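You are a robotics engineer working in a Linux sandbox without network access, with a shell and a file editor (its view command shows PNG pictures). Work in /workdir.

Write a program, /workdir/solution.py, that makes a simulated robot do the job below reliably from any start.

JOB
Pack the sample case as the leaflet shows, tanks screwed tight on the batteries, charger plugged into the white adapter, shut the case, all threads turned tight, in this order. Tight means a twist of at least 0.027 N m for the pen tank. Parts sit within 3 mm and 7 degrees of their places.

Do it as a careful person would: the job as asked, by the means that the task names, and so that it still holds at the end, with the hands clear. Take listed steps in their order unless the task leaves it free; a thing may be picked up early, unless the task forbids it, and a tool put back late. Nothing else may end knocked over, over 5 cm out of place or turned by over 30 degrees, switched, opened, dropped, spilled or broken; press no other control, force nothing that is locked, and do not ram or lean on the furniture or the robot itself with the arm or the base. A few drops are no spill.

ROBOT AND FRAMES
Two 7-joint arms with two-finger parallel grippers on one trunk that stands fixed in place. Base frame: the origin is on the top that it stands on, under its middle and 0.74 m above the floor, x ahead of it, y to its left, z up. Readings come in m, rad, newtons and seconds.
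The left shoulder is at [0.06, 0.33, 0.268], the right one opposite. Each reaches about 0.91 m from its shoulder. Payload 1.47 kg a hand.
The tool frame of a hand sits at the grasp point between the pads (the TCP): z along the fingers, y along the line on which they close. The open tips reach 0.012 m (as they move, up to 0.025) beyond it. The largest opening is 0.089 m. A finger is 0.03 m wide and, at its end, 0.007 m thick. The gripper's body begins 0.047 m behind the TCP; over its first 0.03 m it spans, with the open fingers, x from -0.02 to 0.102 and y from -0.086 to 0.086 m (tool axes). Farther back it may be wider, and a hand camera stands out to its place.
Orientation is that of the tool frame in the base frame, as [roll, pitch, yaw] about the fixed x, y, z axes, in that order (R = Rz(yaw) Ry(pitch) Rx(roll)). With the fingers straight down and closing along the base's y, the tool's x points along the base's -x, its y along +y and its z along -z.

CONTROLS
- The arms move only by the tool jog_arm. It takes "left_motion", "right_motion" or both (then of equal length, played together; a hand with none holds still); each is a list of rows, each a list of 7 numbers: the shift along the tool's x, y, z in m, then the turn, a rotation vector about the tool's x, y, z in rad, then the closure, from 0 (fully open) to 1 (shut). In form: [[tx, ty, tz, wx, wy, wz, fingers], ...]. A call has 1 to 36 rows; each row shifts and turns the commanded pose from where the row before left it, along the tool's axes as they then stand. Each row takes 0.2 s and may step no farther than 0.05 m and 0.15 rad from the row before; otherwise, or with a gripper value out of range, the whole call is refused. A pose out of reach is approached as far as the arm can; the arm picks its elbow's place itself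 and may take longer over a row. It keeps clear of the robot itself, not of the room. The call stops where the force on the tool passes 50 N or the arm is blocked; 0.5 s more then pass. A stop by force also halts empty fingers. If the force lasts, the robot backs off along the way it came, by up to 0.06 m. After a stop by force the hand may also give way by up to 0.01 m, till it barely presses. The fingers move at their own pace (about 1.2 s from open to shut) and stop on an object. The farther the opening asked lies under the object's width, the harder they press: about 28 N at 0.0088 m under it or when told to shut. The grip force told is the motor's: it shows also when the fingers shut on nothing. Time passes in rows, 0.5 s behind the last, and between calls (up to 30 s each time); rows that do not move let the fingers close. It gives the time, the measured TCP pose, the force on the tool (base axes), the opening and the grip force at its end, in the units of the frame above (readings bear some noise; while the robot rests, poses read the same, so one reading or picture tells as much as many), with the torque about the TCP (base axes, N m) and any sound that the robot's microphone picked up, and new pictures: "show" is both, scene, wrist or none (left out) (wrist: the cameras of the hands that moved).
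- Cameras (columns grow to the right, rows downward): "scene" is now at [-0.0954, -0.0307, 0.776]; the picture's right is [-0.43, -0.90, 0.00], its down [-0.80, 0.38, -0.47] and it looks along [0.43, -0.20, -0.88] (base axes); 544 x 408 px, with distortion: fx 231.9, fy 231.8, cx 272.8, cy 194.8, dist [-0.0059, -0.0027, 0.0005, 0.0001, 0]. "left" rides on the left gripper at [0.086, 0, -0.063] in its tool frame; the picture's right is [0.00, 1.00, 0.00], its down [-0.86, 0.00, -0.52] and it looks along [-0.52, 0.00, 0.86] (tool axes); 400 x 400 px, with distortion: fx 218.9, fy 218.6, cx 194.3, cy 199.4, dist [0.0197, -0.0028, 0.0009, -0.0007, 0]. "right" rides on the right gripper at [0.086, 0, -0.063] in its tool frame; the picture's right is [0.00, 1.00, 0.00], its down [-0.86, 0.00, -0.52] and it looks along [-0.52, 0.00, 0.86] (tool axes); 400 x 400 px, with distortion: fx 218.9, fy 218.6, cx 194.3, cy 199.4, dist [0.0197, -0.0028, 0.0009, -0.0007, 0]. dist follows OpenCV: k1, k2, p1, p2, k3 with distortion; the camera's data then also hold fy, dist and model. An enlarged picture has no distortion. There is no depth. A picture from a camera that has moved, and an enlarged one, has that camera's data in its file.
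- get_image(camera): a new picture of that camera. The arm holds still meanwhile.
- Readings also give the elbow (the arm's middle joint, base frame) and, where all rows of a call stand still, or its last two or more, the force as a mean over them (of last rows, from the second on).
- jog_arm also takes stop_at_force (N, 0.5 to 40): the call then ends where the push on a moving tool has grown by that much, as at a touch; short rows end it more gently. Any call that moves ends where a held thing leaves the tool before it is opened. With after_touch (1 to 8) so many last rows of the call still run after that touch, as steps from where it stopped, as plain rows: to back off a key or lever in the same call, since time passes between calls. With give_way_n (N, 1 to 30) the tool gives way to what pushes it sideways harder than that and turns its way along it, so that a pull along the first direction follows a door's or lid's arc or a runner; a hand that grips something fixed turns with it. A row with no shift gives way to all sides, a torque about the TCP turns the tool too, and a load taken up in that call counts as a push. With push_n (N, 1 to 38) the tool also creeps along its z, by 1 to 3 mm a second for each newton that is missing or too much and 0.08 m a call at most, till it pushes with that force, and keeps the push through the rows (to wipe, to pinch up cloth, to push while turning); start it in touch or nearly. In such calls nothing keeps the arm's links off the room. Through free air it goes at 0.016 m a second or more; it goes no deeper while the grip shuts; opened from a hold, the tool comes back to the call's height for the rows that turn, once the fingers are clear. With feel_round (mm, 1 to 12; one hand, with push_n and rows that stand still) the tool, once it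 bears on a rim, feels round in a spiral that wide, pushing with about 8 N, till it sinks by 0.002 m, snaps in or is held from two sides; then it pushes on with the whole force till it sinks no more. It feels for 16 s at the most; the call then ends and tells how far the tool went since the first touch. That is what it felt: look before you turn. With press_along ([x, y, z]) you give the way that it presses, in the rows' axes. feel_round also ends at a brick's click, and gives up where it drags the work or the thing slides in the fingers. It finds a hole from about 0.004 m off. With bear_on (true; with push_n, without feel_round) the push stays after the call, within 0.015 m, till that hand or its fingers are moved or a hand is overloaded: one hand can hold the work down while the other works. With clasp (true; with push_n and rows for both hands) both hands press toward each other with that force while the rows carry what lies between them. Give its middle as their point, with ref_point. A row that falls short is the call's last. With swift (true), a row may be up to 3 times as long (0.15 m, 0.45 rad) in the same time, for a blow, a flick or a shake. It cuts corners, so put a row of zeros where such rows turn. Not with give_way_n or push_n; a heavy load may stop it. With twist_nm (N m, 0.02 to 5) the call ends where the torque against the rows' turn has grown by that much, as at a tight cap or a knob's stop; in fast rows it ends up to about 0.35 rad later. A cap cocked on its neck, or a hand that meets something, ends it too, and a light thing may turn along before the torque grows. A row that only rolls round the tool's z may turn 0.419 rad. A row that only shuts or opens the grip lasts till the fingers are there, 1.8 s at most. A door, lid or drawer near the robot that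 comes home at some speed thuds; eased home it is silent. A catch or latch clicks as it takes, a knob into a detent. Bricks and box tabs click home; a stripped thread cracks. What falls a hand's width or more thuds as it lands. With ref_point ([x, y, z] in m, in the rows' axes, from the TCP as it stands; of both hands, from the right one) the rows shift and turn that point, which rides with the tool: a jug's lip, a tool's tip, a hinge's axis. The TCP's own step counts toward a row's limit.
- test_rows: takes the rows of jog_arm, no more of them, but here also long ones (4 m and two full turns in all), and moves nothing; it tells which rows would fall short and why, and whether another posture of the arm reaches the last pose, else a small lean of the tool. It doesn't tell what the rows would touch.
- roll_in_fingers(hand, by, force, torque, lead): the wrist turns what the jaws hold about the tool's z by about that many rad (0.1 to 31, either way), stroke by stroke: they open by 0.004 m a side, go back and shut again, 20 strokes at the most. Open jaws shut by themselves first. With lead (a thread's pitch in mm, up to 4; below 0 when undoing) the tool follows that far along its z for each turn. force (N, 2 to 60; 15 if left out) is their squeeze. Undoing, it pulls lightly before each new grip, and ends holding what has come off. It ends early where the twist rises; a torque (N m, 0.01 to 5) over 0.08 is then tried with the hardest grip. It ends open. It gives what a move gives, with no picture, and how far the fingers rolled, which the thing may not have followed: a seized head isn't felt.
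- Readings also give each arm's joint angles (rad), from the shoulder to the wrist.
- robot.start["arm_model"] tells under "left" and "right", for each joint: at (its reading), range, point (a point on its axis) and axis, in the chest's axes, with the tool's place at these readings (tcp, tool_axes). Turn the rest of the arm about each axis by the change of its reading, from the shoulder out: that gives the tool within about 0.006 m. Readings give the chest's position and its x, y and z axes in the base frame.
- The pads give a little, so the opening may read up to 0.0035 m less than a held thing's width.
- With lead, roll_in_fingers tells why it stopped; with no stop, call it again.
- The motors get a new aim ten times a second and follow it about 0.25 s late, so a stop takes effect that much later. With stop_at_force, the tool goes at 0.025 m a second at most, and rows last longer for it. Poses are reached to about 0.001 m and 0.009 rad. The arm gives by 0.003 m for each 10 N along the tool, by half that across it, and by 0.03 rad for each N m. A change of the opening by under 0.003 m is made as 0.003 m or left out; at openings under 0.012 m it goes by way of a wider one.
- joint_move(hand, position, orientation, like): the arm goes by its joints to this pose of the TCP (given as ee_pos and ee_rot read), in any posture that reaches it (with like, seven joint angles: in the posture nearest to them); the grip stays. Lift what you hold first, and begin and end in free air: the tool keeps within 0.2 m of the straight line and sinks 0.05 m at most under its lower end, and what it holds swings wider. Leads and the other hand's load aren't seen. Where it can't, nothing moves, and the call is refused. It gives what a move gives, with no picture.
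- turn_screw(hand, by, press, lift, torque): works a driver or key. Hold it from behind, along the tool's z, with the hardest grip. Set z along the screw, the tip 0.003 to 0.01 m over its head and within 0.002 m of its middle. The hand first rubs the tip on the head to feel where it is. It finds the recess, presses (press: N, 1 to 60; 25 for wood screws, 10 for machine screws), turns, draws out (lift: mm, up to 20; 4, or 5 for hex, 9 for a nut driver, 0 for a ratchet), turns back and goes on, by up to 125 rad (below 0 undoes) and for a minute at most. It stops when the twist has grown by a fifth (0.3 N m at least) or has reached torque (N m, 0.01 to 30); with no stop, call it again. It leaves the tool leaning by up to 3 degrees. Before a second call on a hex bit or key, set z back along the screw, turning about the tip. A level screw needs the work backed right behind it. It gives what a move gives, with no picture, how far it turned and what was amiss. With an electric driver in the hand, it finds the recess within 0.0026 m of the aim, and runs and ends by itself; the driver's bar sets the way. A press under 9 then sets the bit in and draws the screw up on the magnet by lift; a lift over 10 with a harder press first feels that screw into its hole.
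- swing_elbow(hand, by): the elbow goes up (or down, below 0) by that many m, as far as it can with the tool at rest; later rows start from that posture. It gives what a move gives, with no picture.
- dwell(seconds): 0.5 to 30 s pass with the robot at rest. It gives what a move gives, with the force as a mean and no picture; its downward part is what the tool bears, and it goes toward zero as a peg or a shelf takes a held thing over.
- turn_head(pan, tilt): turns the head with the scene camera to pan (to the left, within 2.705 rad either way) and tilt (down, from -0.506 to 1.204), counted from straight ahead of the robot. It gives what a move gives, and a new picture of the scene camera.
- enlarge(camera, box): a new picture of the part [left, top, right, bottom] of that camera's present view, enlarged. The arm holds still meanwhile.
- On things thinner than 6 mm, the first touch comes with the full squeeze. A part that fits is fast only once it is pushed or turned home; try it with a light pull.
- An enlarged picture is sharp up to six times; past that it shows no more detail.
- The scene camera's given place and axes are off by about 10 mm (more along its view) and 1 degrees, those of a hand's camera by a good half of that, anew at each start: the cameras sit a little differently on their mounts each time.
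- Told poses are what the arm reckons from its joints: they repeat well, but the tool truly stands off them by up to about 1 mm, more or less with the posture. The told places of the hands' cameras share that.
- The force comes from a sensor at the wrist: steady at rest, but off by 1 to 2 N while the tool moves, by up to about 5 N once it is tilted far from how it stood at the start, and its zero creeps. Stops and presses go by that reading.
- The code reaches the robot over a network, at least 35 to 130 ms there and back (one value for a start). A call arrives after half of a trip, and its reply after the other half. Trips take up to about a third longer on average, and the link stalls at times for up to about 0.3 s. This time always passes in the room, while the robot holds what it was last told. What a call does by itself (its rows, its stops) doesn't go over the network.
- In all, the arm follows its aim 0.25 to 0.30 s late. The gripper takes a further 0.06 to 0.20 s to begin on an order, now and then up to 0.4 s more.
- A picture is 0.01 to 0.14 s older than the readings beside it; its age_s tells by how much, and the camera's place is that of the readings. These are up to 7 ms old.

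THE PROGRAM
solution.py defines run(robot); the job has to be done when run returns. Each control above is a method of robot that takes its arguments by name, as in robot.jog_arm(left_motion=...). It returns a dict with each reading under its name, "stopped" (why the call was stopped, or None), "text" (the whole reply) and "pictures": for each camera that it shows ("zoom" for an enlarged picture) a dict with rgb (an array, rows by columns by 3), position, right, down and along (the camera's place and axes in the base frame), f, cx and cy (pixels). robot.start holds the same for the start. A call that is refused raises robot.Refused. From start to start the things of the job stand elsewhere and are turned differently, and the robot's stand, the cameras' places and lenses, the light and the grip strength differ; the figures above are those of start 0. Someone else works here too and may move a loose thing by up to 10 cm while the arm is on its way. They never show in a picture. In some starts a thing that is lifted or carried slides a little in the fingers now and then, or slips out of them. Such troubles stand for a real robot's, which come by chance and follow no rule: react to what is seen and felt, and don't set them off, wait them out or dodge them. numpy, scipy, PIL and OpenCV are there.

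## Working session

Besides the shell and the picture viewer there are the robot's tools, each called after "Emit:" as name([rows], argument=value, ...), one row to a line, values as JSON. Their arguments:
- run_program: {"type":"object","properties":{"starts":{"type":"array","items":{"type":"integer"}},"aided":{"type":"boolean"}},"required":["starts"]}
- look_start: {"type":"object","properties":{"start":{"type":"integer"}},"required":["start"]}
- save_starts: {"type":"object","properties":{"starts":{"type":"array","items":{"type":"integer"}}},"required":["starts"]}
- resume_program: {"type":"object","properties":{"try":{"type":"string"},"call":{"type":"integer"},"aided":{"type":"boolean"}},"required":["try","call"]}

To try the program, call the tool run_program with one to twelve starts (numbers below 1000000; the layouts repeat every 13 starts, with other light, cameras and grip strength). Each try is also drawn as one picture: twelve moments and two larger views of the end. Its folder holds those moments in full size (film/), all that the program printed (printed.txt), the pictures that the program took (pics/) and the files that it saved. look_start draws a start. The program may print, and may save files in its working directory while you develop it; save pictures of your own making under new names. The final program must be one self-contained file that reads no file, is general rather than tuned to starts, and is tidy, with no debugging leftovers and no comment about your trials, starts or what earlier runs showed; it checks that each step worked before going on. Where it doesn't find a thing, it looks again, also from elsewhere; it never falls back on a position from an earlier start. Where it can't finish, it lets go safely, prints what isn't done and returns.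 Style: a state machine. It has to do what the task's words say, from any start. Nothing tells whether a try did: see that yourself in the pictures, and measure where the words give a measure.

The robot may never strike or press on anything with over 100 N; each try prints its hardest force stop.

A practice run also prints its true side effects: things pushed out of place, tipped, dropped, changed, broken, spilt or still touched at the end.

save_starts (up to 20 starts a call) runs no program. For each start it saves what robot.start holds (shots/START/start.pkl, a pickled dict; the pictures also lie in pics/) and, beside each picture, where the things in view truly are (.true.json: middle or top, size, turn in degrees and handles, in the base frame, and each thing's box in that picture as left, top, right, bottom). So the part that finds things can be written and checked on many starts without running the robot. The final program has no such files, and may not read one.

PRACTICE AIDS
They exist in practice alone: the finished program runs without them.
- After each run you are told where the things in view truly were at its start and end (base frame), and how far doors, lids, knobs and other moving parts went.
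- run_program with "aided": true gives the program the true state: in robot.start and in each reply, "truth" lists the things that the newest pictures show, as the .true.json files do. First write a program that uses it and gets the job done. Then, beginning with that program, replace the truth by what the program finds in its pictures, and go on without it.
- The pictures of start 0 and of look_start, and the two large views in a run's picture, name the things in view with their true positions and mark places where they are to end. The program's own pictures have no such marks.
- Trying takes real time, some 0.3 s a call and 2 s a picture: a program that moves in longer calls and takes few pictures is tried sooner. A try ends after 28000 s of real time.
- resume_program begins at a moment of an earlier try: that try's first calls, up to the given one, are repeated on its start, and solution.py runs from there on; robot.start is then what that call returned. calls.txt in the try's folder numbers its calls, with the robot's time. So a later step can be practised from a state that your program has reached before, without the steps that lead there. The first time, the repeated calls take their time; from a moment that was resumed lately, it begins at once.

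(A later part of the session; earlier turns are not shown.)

Emit:
run_program(starts=[39,40,41,43,44,45,47,50], aided=true)

```text
start 39: the program ran to its end; ended at 973 s after 604 calls; force stops 0; side effects: none; picture: runs/032_start39/film.png
truly, at the start (base frame, m): sample case middle [0.294, -0.224, 0.013], turned 75.0 degrees; white pen battery middle [0.31, -0.514, 0.02], turned -157.0 degrees; purple pen battery middle [0.264, -0.534, 0.02], turned -157.0 degrees; cherry sample bottle middle [0.162, -0.579, 0.02], turned -67.0 degrees; white mains adapter middle [0.178, -0.044, 0.02], turned 93.0 degrees; car adapter middle [0.168, 0.054, 0.02], turned -177.0 degrees; seal tin middle [0.321, 0.093, 0.014], turned 93.0 degrees; pen tank middle [0.372, -0.016, 0.02], turned -177.0 degrees; pen tank middle [0.322, -0.018, 0.02], turned -177.0 degrees; plug-in charger middle [0.252, -0.04, 0.02], turned 93.0 degrees; parts board middle [0.264, 0.035, 0.009], turned 93.0 degrees; sample case lid middle [0.179, -0.194, 0.113], turned to 98.0 degrees (shut 0.0, open 100.0)
truly, at the end (base frame, m): sample case middle [0.294, -0.224, 0.013], turned 75.0 degrees; purple pen battery middle [0.308, -0.302, 0.025], turned 165.0 degrees; tobacco sample bottle middle [0.232, -0.311, 0.026], turned -105.0 degrees; menthol sample bottle middle [0.241, -0.275, 0.026], turned -104.0 degrees; vanilla sample bottle middle [0.251, -0.238, 0.026], turned -105.0 degrees; seal tin middle [0.273, -0.114, 0.029], turned 78.0 degrees; pen tank middle [0.356, -0.243, 0.025], turned -15.0 degrees; pen tank middle [0.326, -0.235, 0.025], turned -15.0 degrees; parts board middle [0.226, -0.584, 0.009], turned 113.0 degrees; sample case leaflet middle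 [-0.059, -0.635, 0.133], turned 91.0 degrees
truly, parts that move: sample case lid turns from 0 (shut) to 100 (open) degrees: 98 at the start, -0 to 98.4 on the way, -0 at the end
The case is packed and shut.

start 40: the program ran to its end; ended at 928 s after 567 calls; force stops 0; side effects: none; picture: runs/032_start40/film.png
truly, at the start (base frame, m): sample case middle [0.268, -0.287, 0.013], turned 93.0 degrees; white pen battery middle [0.34, -0.525, 0.02], turned 175.0 degrees; purple pen battery middle [0.29, -0.521, 0.02], turned 175.0 degrees; tobacco sample bottle middle [0.176, -0.563, 0.02], turned -95.0 degrees; menthol sample bottle middle [0.184, -0.463, 0.02], turned -95.0 degrees; vanilla sample bottle middle [0.172, -0.613, 0.02], turned -95.0 degrees; cherry sample bottle middle [0.18, -0.513, 0.02], turned -95.0 degrees; white mains adapter middle [0.126, -0.019, 0.02], turned 97.0 degrees; car adapter middle [0.109, 0.078, 0.02], turned -173.0 degrees; spare coil middle [0.178, 0.063, 0.02], turned 97.0 degrees; spare coil middle [0.173, 0.103, 0.02], turned 97.0 degrees; spare coil middle [0.168, 0.142, 0.02], turned 97.0 degrees; seal tin middle [0.259, 0.128, 0.014], turned 97.0 degrees; pen tank middle [0.317, 0.023, 0.02], turned -173.0 degrees; pen tank middle [0.268, 0.017, 0.02], turned -173.0 degrees; plug-in charger middle [0.199, -0.01, 0.02], turned 97.0 degrees
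truly, at the end (base frame, m): sample case middle [0.268, -0.287, 0.013], turned 93.0 degrees; tobacco sample bottle middle [0.233, -0.389, 0.026], turned -88.0 degrees; menthol sample bottle middle [0.232, -0.351, 0.026], turned -87.0 degrees; vanilla sample bottle middle [0.23, -0.313, 0.026], turned -87.0 degrees; seal tin middle [0.214, -0.189, 0.029], turned 99.0 degrees; pen tank middle [0.333, -0.286, 0.025], turned 3.0 degrees; pen tank middle [0.3, -0.287, 0.025], turned 3.0 degrees; parts board middle [0.233, -0.547, 0.009], turned 85.0 degrees
The case is packed and shut.

start 41: the program ran to its end; ended at 1149 s after 818 calls; force stops 0; side effects: none; picture: runs/032_start41/film.png
truly, at the start (base frame, m): sample case middle [0.277, -0.225, 0.013], turned 58.0 degrees; white pen battery middle [0.4, -0.577, 0.02], turned 165.0 degrees; tobacco sample bottle middle [0.231, -0.585, 0.02], turned -105.0 degrees; white mains adapter middle [0.141, 0.022, 0.02], turned 84.0 degrees; car adapter middle [0.147, 0.121, 0.02], turned 174.0 degrees; spare coil middle [0.211, 0.091, 0.02], turned 84.0 degrees; spare coil middle [0.215, 0.13, 0.02], turned 84.0 degrees; spare coil middle [0.219, 0.17, 0.02], turned 84.0 degrees; seal tin middle [0.304, 0.136, 0.014], turned 84.0 degrees; pen tank middle [0.337, 0.021, 0.02], turned 174.0 degrees; pen tank middle [0.287, 0.026, 0.02], turned 174.0 degrees; plug-in charger middle [0.215, 0.015, 0.02], turned 84.0 degrees; sample case lid middle [0.177, -0.163, 0.113], turned to 97.3 degrees (shut 0.0, open 100.0); parts board middle [0.29, -0.58, 0.009], turned 75.0 degrees; parts board middle [0.239, 0.088, 0.009], turned 84.0 degrees
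truly, at the end (base frame, m): sample case middle [0.277, -0.225, 0.013], turned 58.0 degrees; tobacco sample bottle middle [0.191, -0.29, 0.026], turned -122.0 degrees; menthol sample bottle middle [0.211, -0.258, 0.026], turned -122.0 degrees; vanilla sample bottle middle [0.232, -0.225, 0.026], turned -122.0 degrees; seal tin middle [0.289, -0.114, 0.029], turned 53.0 degrees; pen tank middle [0.331, -0.261, 0.025], turned -32.0 degrees; pen tank middle [0.305, -0.244, 0.025], turned -32.0 degrees; parts board middle [0.29, -0.58, 0.009], turned 75.0 degrees; sample case leaflet middle [-0.046, -0.633, 0.133], turned 88.0 degrees
truly, parts that move: sample case lid turns from 0 (shut) to 100 (open) degrees: 97.3 at the start, -0 to 98.2 on the way, -0 at the end
PLACE: the white battery does not go into its pocket
PLACE: the white battery does not go into its pocket
PLACE: the purple battery does not go into its pocket
PLACE: the purple battery does not go into its pocket
The case is packed and shut.

start 43: the program ran to its end; ended at 878 s after 561 calls; force stops 0; side effects: none; picture: runs/032_start43/film.png
truly, at the start (base frame, m): sample case middle [0.253, -0.228, 0.013], turned 96.0 degrees; white pen battery middle [0.307, -0.537, 0.02], turned 164.0 degrees; purple pen battery middle [0.259, -0.523, 0.02], turned 164.0 degrees; tobacco sample bottle middle [0.138, -0.542, 0.02], turned -106.0 degrees; menthol sample bottle middle [0.166, -0.445, 0.02], turned -106.0 degrees; vanilla sample bottle middle [0.124, -0.59, 0.02], turned -106.0 degrees; cherry sample bottle middle [0.152, -0.493, 0.02], turned -106.0 degrees; white mains adapter middle [0.126, 0.004, 0.02], turned 84.0 degrees; car adapter middle [0.131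, 0.103, 0.02], turned 174.0 degrees; seal tin middle [0.289, 0.119, 0.014], turned 84.0 degrees; pen tank middle [0.322, 0.003, 0.02], turned 174.0 degrees; pen tank middle [0.273, 0.008, 0.02], turned 174.0 degrees; plug-in charger middle [0.2, -0.003, 0.02], turned 84.0 degrees; sample case leaflet middle [-0.092, -0.635, 0.133], turned 85.0 degrees; parts board middle [0.197, -0.538, 0.009], turned 74.0 degrees; parts board middle [0.223, 0.07, 0.009], turned 84.0 degrees
truly, at the end (base frame, m): sample case middle [0.253, -0.228, 0.013], turned 96.0 degrees; tobacco sample bottle middle [0.224, -0.331, 0.026], turned -84.0 degrees; menthol sample bottle middle [0.22, -0.293, 0.026], turned -84.0 degrees; vanilla sample bottle middle [0.217, -0.255, 0.026], turned -84.0 degrees; seal tin middle [0.193, -0.132, 0.029], turned 90.0 degrees; pen tank middle [0.317, -0.223, 0.025], turned 6.0 degrees; parts board middle [0.197, -0.538, 0.009], turned 74.0 degrees
truly, parts that move: sample case lid turns from 0 (shut) to 100 (open) degrees: 97.1 at the start, -0 to 97.3 on the way, -0 at the end
The case is packed and shut.

start 44: the program ran to its end; ended at 957 s after 621 calls; force stops 0; side effects: none; picture: runs/032_start44/film.png
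truly, at the start (base frame, m): sample case middle [0.268, -0.283, 0.013], turned 94.0 degrees; white pen battery middle [0.319, -0.595, 0.02], turned 162.0 degrees; purple pen battery middle [0.272, -0.58, 0.02], turned 162.0 degrees; tobacco sample bottle middle [0.15, -0.594, 0.02], turned -108.0 degrees; menthol sample bottle middle [0.181, -0.499, 0.02], turned -108.0 degrees; vanilla sample bottle middle [0.135, -0.641, 0.02], turned -108.0 degrees; cherry sample bottle middle [0.166, -0.546, 0.02], turned -108.0 degrees; white mains adapter middle [0.144, -0.022, 0.02], turned 81.0 degrees; car adapter middle [0.154, 0.077, 0.02], turned 171.0 degrees; spare coil middle [0.217, 0.043, 0.02], turned 81.0 degrees; spare coil middle [0.223, 0.083, 0.02], turned 81.0 degrees; spare coil middle [0.229, 0.122, 0.02], turned 81.0 degrees; seal tin middle [0.312, 0.084, 0.014], turned 81.0 degrees; pen tank middle [0.34, -0.033, 0.02], turned 171.0 degrees; pen tank middle [0.29, -0.025, 0.02], turned 171.0 degrees; plug-in charger middle [0.218, -0.033, 0.02], turned 81.0 degrees
truly, at the end (base frame, m): sample case middle [0.267, -0.283, 0.013], turned 94.0 degrees; tobacco sample bottle middle [0.235, -0.385, 0.026], turned -86.0 degrees; menthol sample bottle middle [0.232, -0.348, 0.026], turned -86.0 degrees; vanilla sample bottle middle [0.23, -0.31, 0.026], turned -86.0 degrees; seal tin middle [0.212, -0.186, 0.029], turned 86.0 degrees; pen tank middle [0.332, -0.281, 0.025], turned 4.0 degrees; pen tank middle [0.3, -0.283, 0.025], turned 4.0 degrees; parts board middle [0.21, -0.592, 0.009], turned 72.0 degrees
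PLACE: the coil 1 slipped out of the left hand
The case is packed and shut.

start 45: the program ran to its end; ended at 887 s after 576 calls; force stops 0; side effects: none; picture: runs/032_start45/film.png
truly, at the start (base frame, m): sample case middle [0.28, -0.251, 0.013], turned 115.0 degrees; white pen battery middle [0.301, -0.567, 0.02], turned 166.0 degrees; purple pen battery middle [0.253, -0.555, 0.02], turned 166.0 degrees; tobacco sample bottle middle [0.132, -0.577, 0.02], turned -104.0 degrees; menthol sample bottle middle [0.157, -0.48, 0.02], turned -104.0 degrees; vanilla sample bottle middle [0.12, -0.626, 0.02], turned -104.0 degrees; cherry sample bottle middle [0.145, -0.529, 0.02], turned -104.0 degrees; white mains adapter middle [0.162, 0.0, 0.02], turned 88.0 degrees; car adapter middle [0.161, 0.099, 0.02], turned 178.0 degrees; spare coil middle [0.227, 0.072, 0.02], turned 88.0 degrees; spare coil middle [0.228, 0.112, 0.02], turned 88.0 degrees; spare coil middle [0.23, 0.152, 0.02], turned 88.0 degrees; seal tin middle [0.317, 0.124, 0.014], turned 88.0 degrees; pen tank middle [0.358, 0.011, 0.02], turned 178.0 degrees; pen tank middle [0.308, 0.012, 0.02], turned 178.0 degrees; plug-in charger middle [0.236, -0.003, 0.02], turned 88.0 degrees
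truly, at the end (base frame, m): sample case middle [0.281, -0.251, 0.013], turned 115.0 degrees; tobacco sample bottle middle [0.287, -0.358, 0.026], turned -65.0 degrees; menthol sample bottle middle [0.27, -0.324, 0.026], turned -66.0 degrees; vanilla sample bottle middle [0.255, -0.29, 0.026], turned -65.0 degrees; spare coil middle [0.304, -0.15, 0.03], turned 23.0 degrees; spare coil middle [0.293, -0.126, 0.03], turned 23.0 degrees; spare coil middle [0.315, -0.173, 0.03], turned 23.0 degrees; seal tin middle [0.193, -0.18, 0.029], turned 113.0 degrees; pen tank middle [0.339, -0.225, 0.025], turned 25.0 degrees; pen tank middle [0.31, -0.239, 0.025], turned 25.0 degrees; plug-in charger middle [0.236, -0.208, 0.027], turned 115.0 degrees; parts board middle [0.192, -0.571, 0.009], turned 76.0 degrees
The case is packed and shut.

start 47: the program ran to its end; ended at 605 s after 315 calls; force stops 0; side effects: none; picture: runs/032_start47/film.png
truly, at the start (base frame, m): sample case middle [0.262, -0.259, 0.013], turned 99.0 degrees; white pen battery middle [0.401, -0.574, 0.02], turned 171.0 degrees; purple pen battery middle [0.352, -0.566, 0.02], turned 171.0 degrees; tobacco sample bottle middle [0.234, -0.6, 0.02], turned -99.0 degrees; menthol sample bottle middle [0.25, -0.501, 0.02], turned -99.0 degrees; vanilla sample bottle middle [0.227, -0.649, 0.02], turned -99.0 degrees; cherry sample bottle middle [0.242, -0.55, 0.02], turned -99.0 degrees; white mains adapter middle [0.224, -0.063, 0.02], turned 93.0 degrees; car adapter middle [0.213, 0.035, 0.02], turned -177.0 degrees; spare coil middle [0.281, 0.015, 0.02], turned 93.0 degrees; spare coil middle [0.279, 0.055, 0.02], turned 93.0 degrees; spare coil middle [0.276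, 0.095, 0.02], turned 93.0 degrees; seal tin middle [0.366, 0.075, 0.014], turned 93.0 degrees; pen tank middle [0.417, -0.033, 0.02], turned -177.0 degrees; pen tank middle [0.367, -0.036, 0.02], turned -177.0 degrees; plug-in charger middle [0.298, -0.059, 0.02], turned 93.0 degrees
truly, at the end (base frame, m): sample case middle [0.262, -0.259, 0.013], turned 99.0 degrees; white pen battery middle [0.337, -0.32, 0.025], turned -171.0 degrees; tobacco sample bottle middle [0.234, -0.6, 0.02], turned -99.0 degrees; menthol sample bottle middle [0.25, -0.501, 0.02], turned -99.0 degrees; vanilla sample bottle middle [0.227, -0.649, 0.02], turned -99.0 degrees; cherry sample bottle middle [0.242, -0.55, 0.02], turned -99.0 degrees; white mains adapter middle [0.343, 0.252, 0.012], turned -45.0 degrees; car adapter middle [0.277, -0.175, 0.027], turned -171.0 degrees; spare coil middle [0.281, 0.015, 0.02], turned 93.0 degrees; spare coil middle [0.279, 0.055, 0.02], turned 93.0 degrees; spare coil middle [0.276, 0.095, 0.02], turned 93.0 degrees; seal tin middle [0.366, 0.075, 0.014], turned 93.0 degrees; pen tank middle [0.326, -0.251, 0.025], turned 9.0 degrees; pen tank middle [0.293, -0.256, 0.025], turned 9.0 degrees; plug-in charger middle [0.32, 0.23, 0.012], turned -45.0 degrees; parts board middle [0.293, -0.589, 0.009], turned 81.0 degrees
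PLACE: the left hand finds no free posture
PLACE: the left hand finds no free posture
PICK: no grip suits the charger
PICK: no grip suits the charger
PICK: no grip suits the charger
PICK: no grip suits the charger
Not done: the charger is not packed; the red bottle is not packed; the yellow bottle is not packed; the green bottle is not packed; the brown bottle is not packed; the tin is not packed; the coil 1 is not packed; the coil 2 is not packed; the coil 3 is not packed; the case is not shut

start 50: the program ran to its end; ended at 902 s after 583 calls; force stops 0; side effects: none; picture: runs/032_start50/film.png
truly, at the start (base frame, m): sample case middle [0.275, -0.28, 0.013], turned 85.0 degrees; white pen battery middle [0.333, -0.551, 0.02], turned -178.0 degrees; purple pen battery middle [0.283, -0.553, 0.02], turned -178.0 degrees; tobacco sample bottle middle [0.174, -0.608, 0.02], turned -88.0 degrees; menthol sample bottle middle [0.171, -0.508, 0.02], turned -88.0 degrees; vanilla sample bottle middle [0.176, -0.658, 0.02], turned -88.0 degrees; cherry sample bottle middle [0.173, -0.558, 0.02], turned -88.0 degrees; white mains adapter middle [0.156, -0.053, 0.02], turned 105.0 degrees; car adapter middle [0.126, 0.041, 0.02], turned -165.0 degrees; spare coil middle [0.197, 0.035, 0.02], turned 105.0 degrees; spare coil middle [0.187, 0.074, 0.02], turned 105.0 degrees; spare coil middle [0.176, 0.113, 0.02], turned 105.0 degrees; seal tin middle [0.268, 0.111, 0.014], turned 105.0 degrees; pen tank middle [0.34, 0.014, 0.02], turned -165.0 degrees; pen tank middle [0.291, 0.002, 0.02], turned -165.0 degrees; plug-in charger middle [0.227, -0.034, 0.02], turned 105.0 degrees
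truly, at the end (base frame, m): sample case middle [0.275, -0.28, 0.013], turned 85.0 degrees; tobacco sample bottle middle [0.228, -0.378, 0.026], turned -95.0 degrees; menthol sample bottle middle [0.231, -0.34, 0.026], turned -94.0 degrees; vanilla sample bottle middle [0.234, -0.302, 0.026], turned -95.0 degrees; seal tin middle [0.234, -0.176, 0.029], turned 103.0 degrees; pen tank middle [0.339, -0.287, 0.025], turned -5.0 degrees; pen tank middle [0.307, -0.284, 0.025], turned -5.0 degrees; plug-in charger middle [0.257, -0.221, 0.027], turned 85.0 degrees; parts board middle [0.23, -0.586, 0.009], turned 92.0 degrees; sample case leaflet middle [-0.03, -0.624, 0.133], turned 89.0 degrees
The case is packed and shut.
```

```bash
cd /workdir; cat dev/lg.sh; grep -n -B22 -A3 -m1 TROUBLE runs/032_start41/log.txt | cut -c1-170; echo; grep -n -B6 -A12 -m1 TROUBLE runs/032_start47/log.txt | cut -c1-170; echo; grep -B6 -A30 -m1 TROUBLE runs/032_start44/log.txt | cut -c1-170; grep -h "lid" runs/032_start*/log.txt | grep -v FIND | cut -c1-150
```

```text
#!/bin/sh
# lg.sh run_start pattern before after
grep -E -B${3:-6} -A${4:-0} -m${5:-1} "$2" /workdir/runs/$1/log.txt | cut -c1-${W:-170}
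78-    v29 misfit [-22.95  -1.07   0.33] [-0.02  0.23 -0.37]
79-    v29 touch True [ 0.84 -0.23 -0.41] [-0.9  1.1  1.2]
80-    v29 turned [-0.39 -0.38  0.1 ] [0.8 2.5 3.1] [ 0.08 -0.01 -0.03]
81-    v29 pulled 2.64 [ 3.57 -0.58  0.53] [ 2.1 -2.1  0.3]
82-TIGHTEN white battery [call 136, t 176, real 330]
83-    v29 rolled 12.81 0.02
84-    v29 rolled 0.02 0.01
85-PLACE white battery [call 140, t 247, real 399]
86-    v30 case 1.0 [ 0.39  0.06 -0.18 -0.03  0.07  0.07]
87-    v31    still 0.47 [-0.35  0.    0.06  0.01 -0.21 -0.01]
88-    v31 held white battery 0.47 0.33 [-0.2   0.05  0.28 -0.03 -0.21 -0.04]
89-        true white pen ba [27.95  2.58 13.9 ] tilt 90 vs 89.86
90-    v32    still 0.49 [-0.1   0.02  0.05 -0.    0.09 -0.01]
91-    v32 held white battery 0.49 0.35 [ 0.02 -0.27  0.13  0.03  0.09  0.06]
92-        true white pen ba [27.59  2.15 14.29] tilt 90 vs 89.86
93-    v32 seat white battery [ 0.79 -0.04  5.95] [ 1.5 -0.4 -0.3]
94-    v32 seat white battery [0.2  1.13 6.37] [ 1.8 -0.8 -0.2]
95-    v32 seat white battery [ 1.16 -0.09  5.75] [ 1.1 -0.4 -0.3]
96-    v32 seat white battery [0.01 1.22 7.05] [ 2.8 -0.9  0.5]
97-    v32 seat white battery [1.42 0.43 4.73] [ 0.3  0.5 -0.2]
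98-    v32 seat white battery [1.11 1.13 5.5 ] [ 1.2 -0.5 -0.2]
99-    v32 seat white battery [ 0.87 -1.43  6.14] [ 0.6 -0.5  0.3]
100:  TROUBLE the white battery does not go into its pocket [call 183]
101-RECOVER white battery [call 183, t 294, real 442]
102-PLACE white battery [call 185, t 297, real 444]
103-    v33 case 0.99 [-0.26  0.08 -0.33  0.02  0.08  0.03]

145-    v50 resting white adapter 0.95 0.87 [ 1.74  1.19 -0.95 -0.71 -0.1  -0.26]
146-    v50 plug misfit [24.25  0.04 -2.  ] [ 0.03 -1.36  0.16]
147-    v50 entered [-5.9  -0.06  0.2 ] [ 0.2 -0.3 -0.2]
148-    [299] heard snap
149-    v50 pushed [ 1.03  0.38 -0.62] [ 0.7 -0.4  1.5] ['snap']
150-PLACE charger [call 300, t 548, real 671]
151:  TROUBLE the left hand finds no free posture [call 304]
152-RECOVER charger [call 304, t 555, real 678]
153-PLACE charger [call 304, t 555, real 678]
154-  TROUBLE the left hand finds no free posture [call 304]
155-RECOVER charger [call 304, t 555, real 678]
156-PUT_DOWN charger [call 304, t 555, real 678]
157-    v51    still 0.9 [-0.91  0.1  -0.67 -0.01  0.81 -0.01]
158-    v51 held charger 0.9 0.9 [-0.93  0.45 -0.16  0.14  0.82 -0.1 ]
159-        true plug-in char [ -8.74  -0.24 -11.45] tilt 90 vs 89.82
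160-PICK charger [call 312, t 569, real 697]
161-    v51 pick charger None None inf
162-  TROUBLE no grip suits the charger [call 312]
163-RECOVER charger [call 312, t 569, real 732]

    v85 held coil 1 0.87 0.87 [ 0.3   0.06  2.78 -0.   -0.07 -0.01]
        true spare coil [-0.11 -1.03 -0.25] tilt 0 vs 0.38
    v86    still 0.87 [-1.99  0.07  2.13 -0.   -0.08  0.  ]
    v86 held coil 1 0.87 0.87 [-0.02 -0.01  2.92 -0.03 -0.08  0.02]
        true spare coil [-0.43 -0.14  0.07] tilt 0 vs 0.32
    [496] stop jog_arm: stopped in row 1 (left hand): the held thing left the tool; the commanded pose is now the measured one
  TROUBLE the coil 1 slipped out of the left hand [call 496]
RECOVER coil 1 [call 496, t 786, real 934]
SEARCH coil 1 [call 498, t 789, real 937]
    v87 find coil 1 [0.61 0.16 0.05 0.   0.  ]
PINPOINT coil 1 [call 507, t 798, real 951]
    v89 resting coil 1 0.81 0.7 [-1.62 -0.11 -2.35  2.23 -2.   -0.04]
PICK coil 1 [call 514, t 807, real 962]
    v89 pick coil 1 left 1 1.78
    v90 resting coil 1 0.84 0.79 [-0.34  0.1  -0.34  0.03  0.41  0.02]
PLACE coil 1 [call 526, t 826, real 982]
    v91 case 1.0 [-0.19  0.27  0.06 -0.01 -0.01  0.22]
    v92    still 0.87 [-1.62  0.11  1.79  0.02  1.12 -0.02]
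    v92 held coil 1 0.87 0.87 [ 0.15  0.07  2.3  -0.04  1.13  0.04]
        true spare coil [-0.05 -0.58 -0.64] tilt 2 vs 0.18
    v93    still 0.95 [-0.05 -0.01 -0.26 -0.    0.1  -0.  ]
    v93 held coil 1 0.95 0.95 [-0.2  -0.01 -0.17 -0.09  0.1   0.05]
        true spare coil [ 1.03 -0.31 -0.41] tilt 2 vs 0.18
    v93 seat coil 1 [-0.06 -0.08  5.62] [0.4 0.9 0.8]
    v93 seat coil 1 [ 0.9  -1.31  6.92] [0.2 0.6 1.7]
    v93 seat coil 1 [-0.22  0.63  0.02] [-0.1  1.8  4.1]
    v94 seated coil 1 0.86 0.92 [-0.4   0.36  0.01] [0.06 0.02 1.69]
PICK coil 2 [call 551, t 852, real 1018]
    v94 pick coil 2 left 1 2.41
    v95 resting coil 2 0.9 0.84 [-0.26 -0.29 -0.35  0.12  0.84  0.  ]
PLACE coil 2 [call 560, t 864, real 1029]
    v96 case 1.0 [ 0.3  -0.01 -0.11  0.06 -0.03  0.02]
    v97    still 0.92 [ 0.31  0.05 -0.13 -0.02 -1.04  0.02]
    v97 held coil 2 0.92 0.94 [ 0.03  0.06 -0.21 -0.04 -1.04 -0.01]
        true spare coil [ 0.7  -0.19 -1.18] tilt 0 vs 0.13
    v98    still 0.92 [ 0.38 -0.   -0.27 -0.02 -1.13  0.02]
    v98 held coil 2 0.92 0.93 [-0.01  0.   -0.35 -0.03 -1.14 -0.01]
    v11 lid at 96.0 0.92
    v17    slid 0.63 [-4.75  0.04 -3.36 -0.03 -1.38  0.03]
    v21    slid 0.96 [-1.15  0.25  2.49 -0.06  0.58 -0.14]
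    v25    slid 0.63 [-1.    0.39  3.57 -0.    0.05  0.02]
    v27    slid 0.81 [-1.8  -0.07 -0.64  0.02  0.22 -0.03]
    v39    slid 0.96 [ 2.    0.05  0.67  0.1   0.43 -0.15]
    v41    slid 0.82 [-1.66 -0.15 -0.85 -0.    0.46  0.02]
    v59    slid 0.81 [-0.81 -0.03 -1.25 -0.03  0.86  0.06]
    v101 lid left [0.06 0.1  0.05] -0.29 ['click'] [-0.4  0.6  0.4]
    sample case lid [ 0.16 -1.36 17.89] None None
    v11 lid at 95.0 0.96
    v49    slid 0.96 [ 2.48  0.27 -0.44 -0.41 -0.27  0.4 ]
    v95 lid right [0.07 0.1  0.05] 0.9 ['click'] [ 0.8 -0.9  0.1]
    v11 lid at 95.0 0.71
    v18    slid 1.0 [-0.56 -0.09  1.49 -0.07  3.1   0.04]
    v21    slid 0.96 [ 2.7  -1.17  1.4  -0.86 -0.14 -0.09]
    v25    slid 0.94 [-0.7  -0.93 -0.88 -0.21 -0.26 -0.05]
    v25    slid 0.82 [-0.6   0.12 -0.25 -2.53  3.24 -0.06]
    v29    slid 0.9 [-0.8  -0.02 -1.13 -2.88  2.85 -0.18]
    v48    slid 0.66 [ 2.1   0.    0.84  0.01 -1.19 -0.01]
    v51    slid 0.96 [ 1.03 -1.24 -0.29  0.12  0.22 -0.17]
    v51    slid 0.84 [ 3.66 -0.06  2.35 -0.72  0.47 -0.12]
    v55    slid 0.93 [ 0.02 -1.18 -0.55  0.13  0.23 -0.33]
    v55    slid 0.87 [-1.94 -0.52  1.62 -2.55  6.18  0.36]
    v59    slid 0.94 [-0.2  -0.67 -0.38  0.01  0.15 -0.44]
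    v59    slid 0.85 [-1.63  0.14  0.31 -2.8   4.88 -0.07]
    v81    slid 0.99 [ 2.67  0.62  0.27 -0.74 -0.09 -0.05]
    v127 lid left [0.06 0.05 0.05] 0.87 ['click'] [0.6 0.3 0.9]
    sample case lid [ 0.5  -0.9  18.09] None None
    v11 lid at 96.0 0.92
    v95 lid right [0.07 0.05 0.05] 0.66 ['click'] [-0.4  1.5  1.1]
    sample case lid [ 0.71 -1.07 18.01] None None
    v12 lid at 98.0 0.98
    v26    slid 0.74 [-1.48  0.02 -0.92 -0.01 -0.06  0.01]
    v38    slid 0.79 [-1.15 -0.08  1.47 -1.18  0.44 -0.01]
    v40    slid 0.63 [-1.09 -0.11 -1.12 -0.01  0.79  0.03]
    v40    slid 0.89 [-1.5  -0.04 -0.54 -0.02  0.25  0.05]
    v105 lid right [0.07 0.1  0.05] 0.98 ['click'] [1.  0.7 1.9]
    v11 lid at 99.0 0.83
    v18    slid 1.0 [-0.1  -0.02  1.84 -0.02  1.48 -0.  ]
    v23    slid 0.77 [-1.7  -0.12 -0.73  0.01  0.06 -0.02]
    v41    slid 0.84 [-2.18  0.06 -0.73 -0.04 -1.69  0.06]
    v99 lid right [0.07 0.1  0.05] 0.37 ['click'] [0.8 0.8 1. ]
    v11 lid at 72.0 1.0
    v11 lid at 95.0 0.96
    v14    slid 0.84 [ 1.91  0.84 -0.49  0.17 -0.09 -0.33]
    v18    slid 1.0 [ 0.04  0.04  2.49 -0.01  1.6  -0.04]
    v21    slid 0.8 [-1.48  0.63  1.73  0.08  2.03  0.02]
    v35    slid 0.82 [-0.24  0.88  1.41 -0.23  0.52  0.03]
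    v39    slid 0.85 [ 0.01  1.04  1.43 -0.5   0.34  0.03]
    v53    slid 0.95 [1.58 0.46 1.5  0.11 0.19 0.22]
    v61    slid 0.91 [-0.72  0.01 -0.18  0.03 -2.18 -0.04]
    v99 lid right [0.07 0.1  0.05] -0.32 ['click'] [ 0.2 -0.1  0.6]
```

```bash
cd /workdir && wc -l src/*.py && ls dev runs | head -120
```

```text
   127 src/a_geom.py
   216 src/b_arm.py
   150 src/c_shapes.py
   263 src/d_vision.py
    75 src/e_models.py
   125 src/f_parts.py
   230 src/g_hand.py
   159 src/h_cell.py
   223 src/h_finder.py
   159 src/i_handling.py
   261 src/j_pens.py
   225 src/m_machine.py
  2213 total
dev:
ba.py
base.py
col.py
dims.py
dv.py
e1.py
e2.py
e3.py
e4.py
e5.py
e6.py
e7.py
e8.py
ed.py
f1.py
fe.pkl
he.pkl
kin.py
lay.py
lg.sh
mk.sh
mont.py
ms.pkl
off.py
ov.py
probe.py
sim.py
st.py
sv.py
t1.py
t10.py
t11.py
t12.py
t13.py
t14.py
t15.py
t16.py
t17.py
t18.py
t19.py
t2.py
t20.py
t21.py
t22.py
t23.py
t24.py
t25.py
t26.py
t27.py
t28.py
t29.py
t3.py
t30.py
t31.py
t32.py
t33.py
t34.py
t4.py
t5.py
t6.py
t7.py
t8.py
t9.py
util.py
views.pkl
vis0.py
why.py

runs:
002_start1
003_start0
004_start0
005_start0
006_start0
007_start0
008_start0
008_start3
008_start7
009_start0
010_start3
011_start3
012_start3
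013_start3
014_start3
015_start7
016_start3
017_start3
018_start7
019_start13
019_start15
019_start22
020_start3
021_start3
022_start3
023_start3
024_start3
025_start3
025_start5
025_start7
025_start9
026_start26
026_start27
026_start28
026_start29
026_start30
026_start31
026_start32
026_start33
026_start34
026_start36
026_start37
026_start38
027_start34
028_start34
029_start34
030_start34
031_start34
032_start39
032_start40
```

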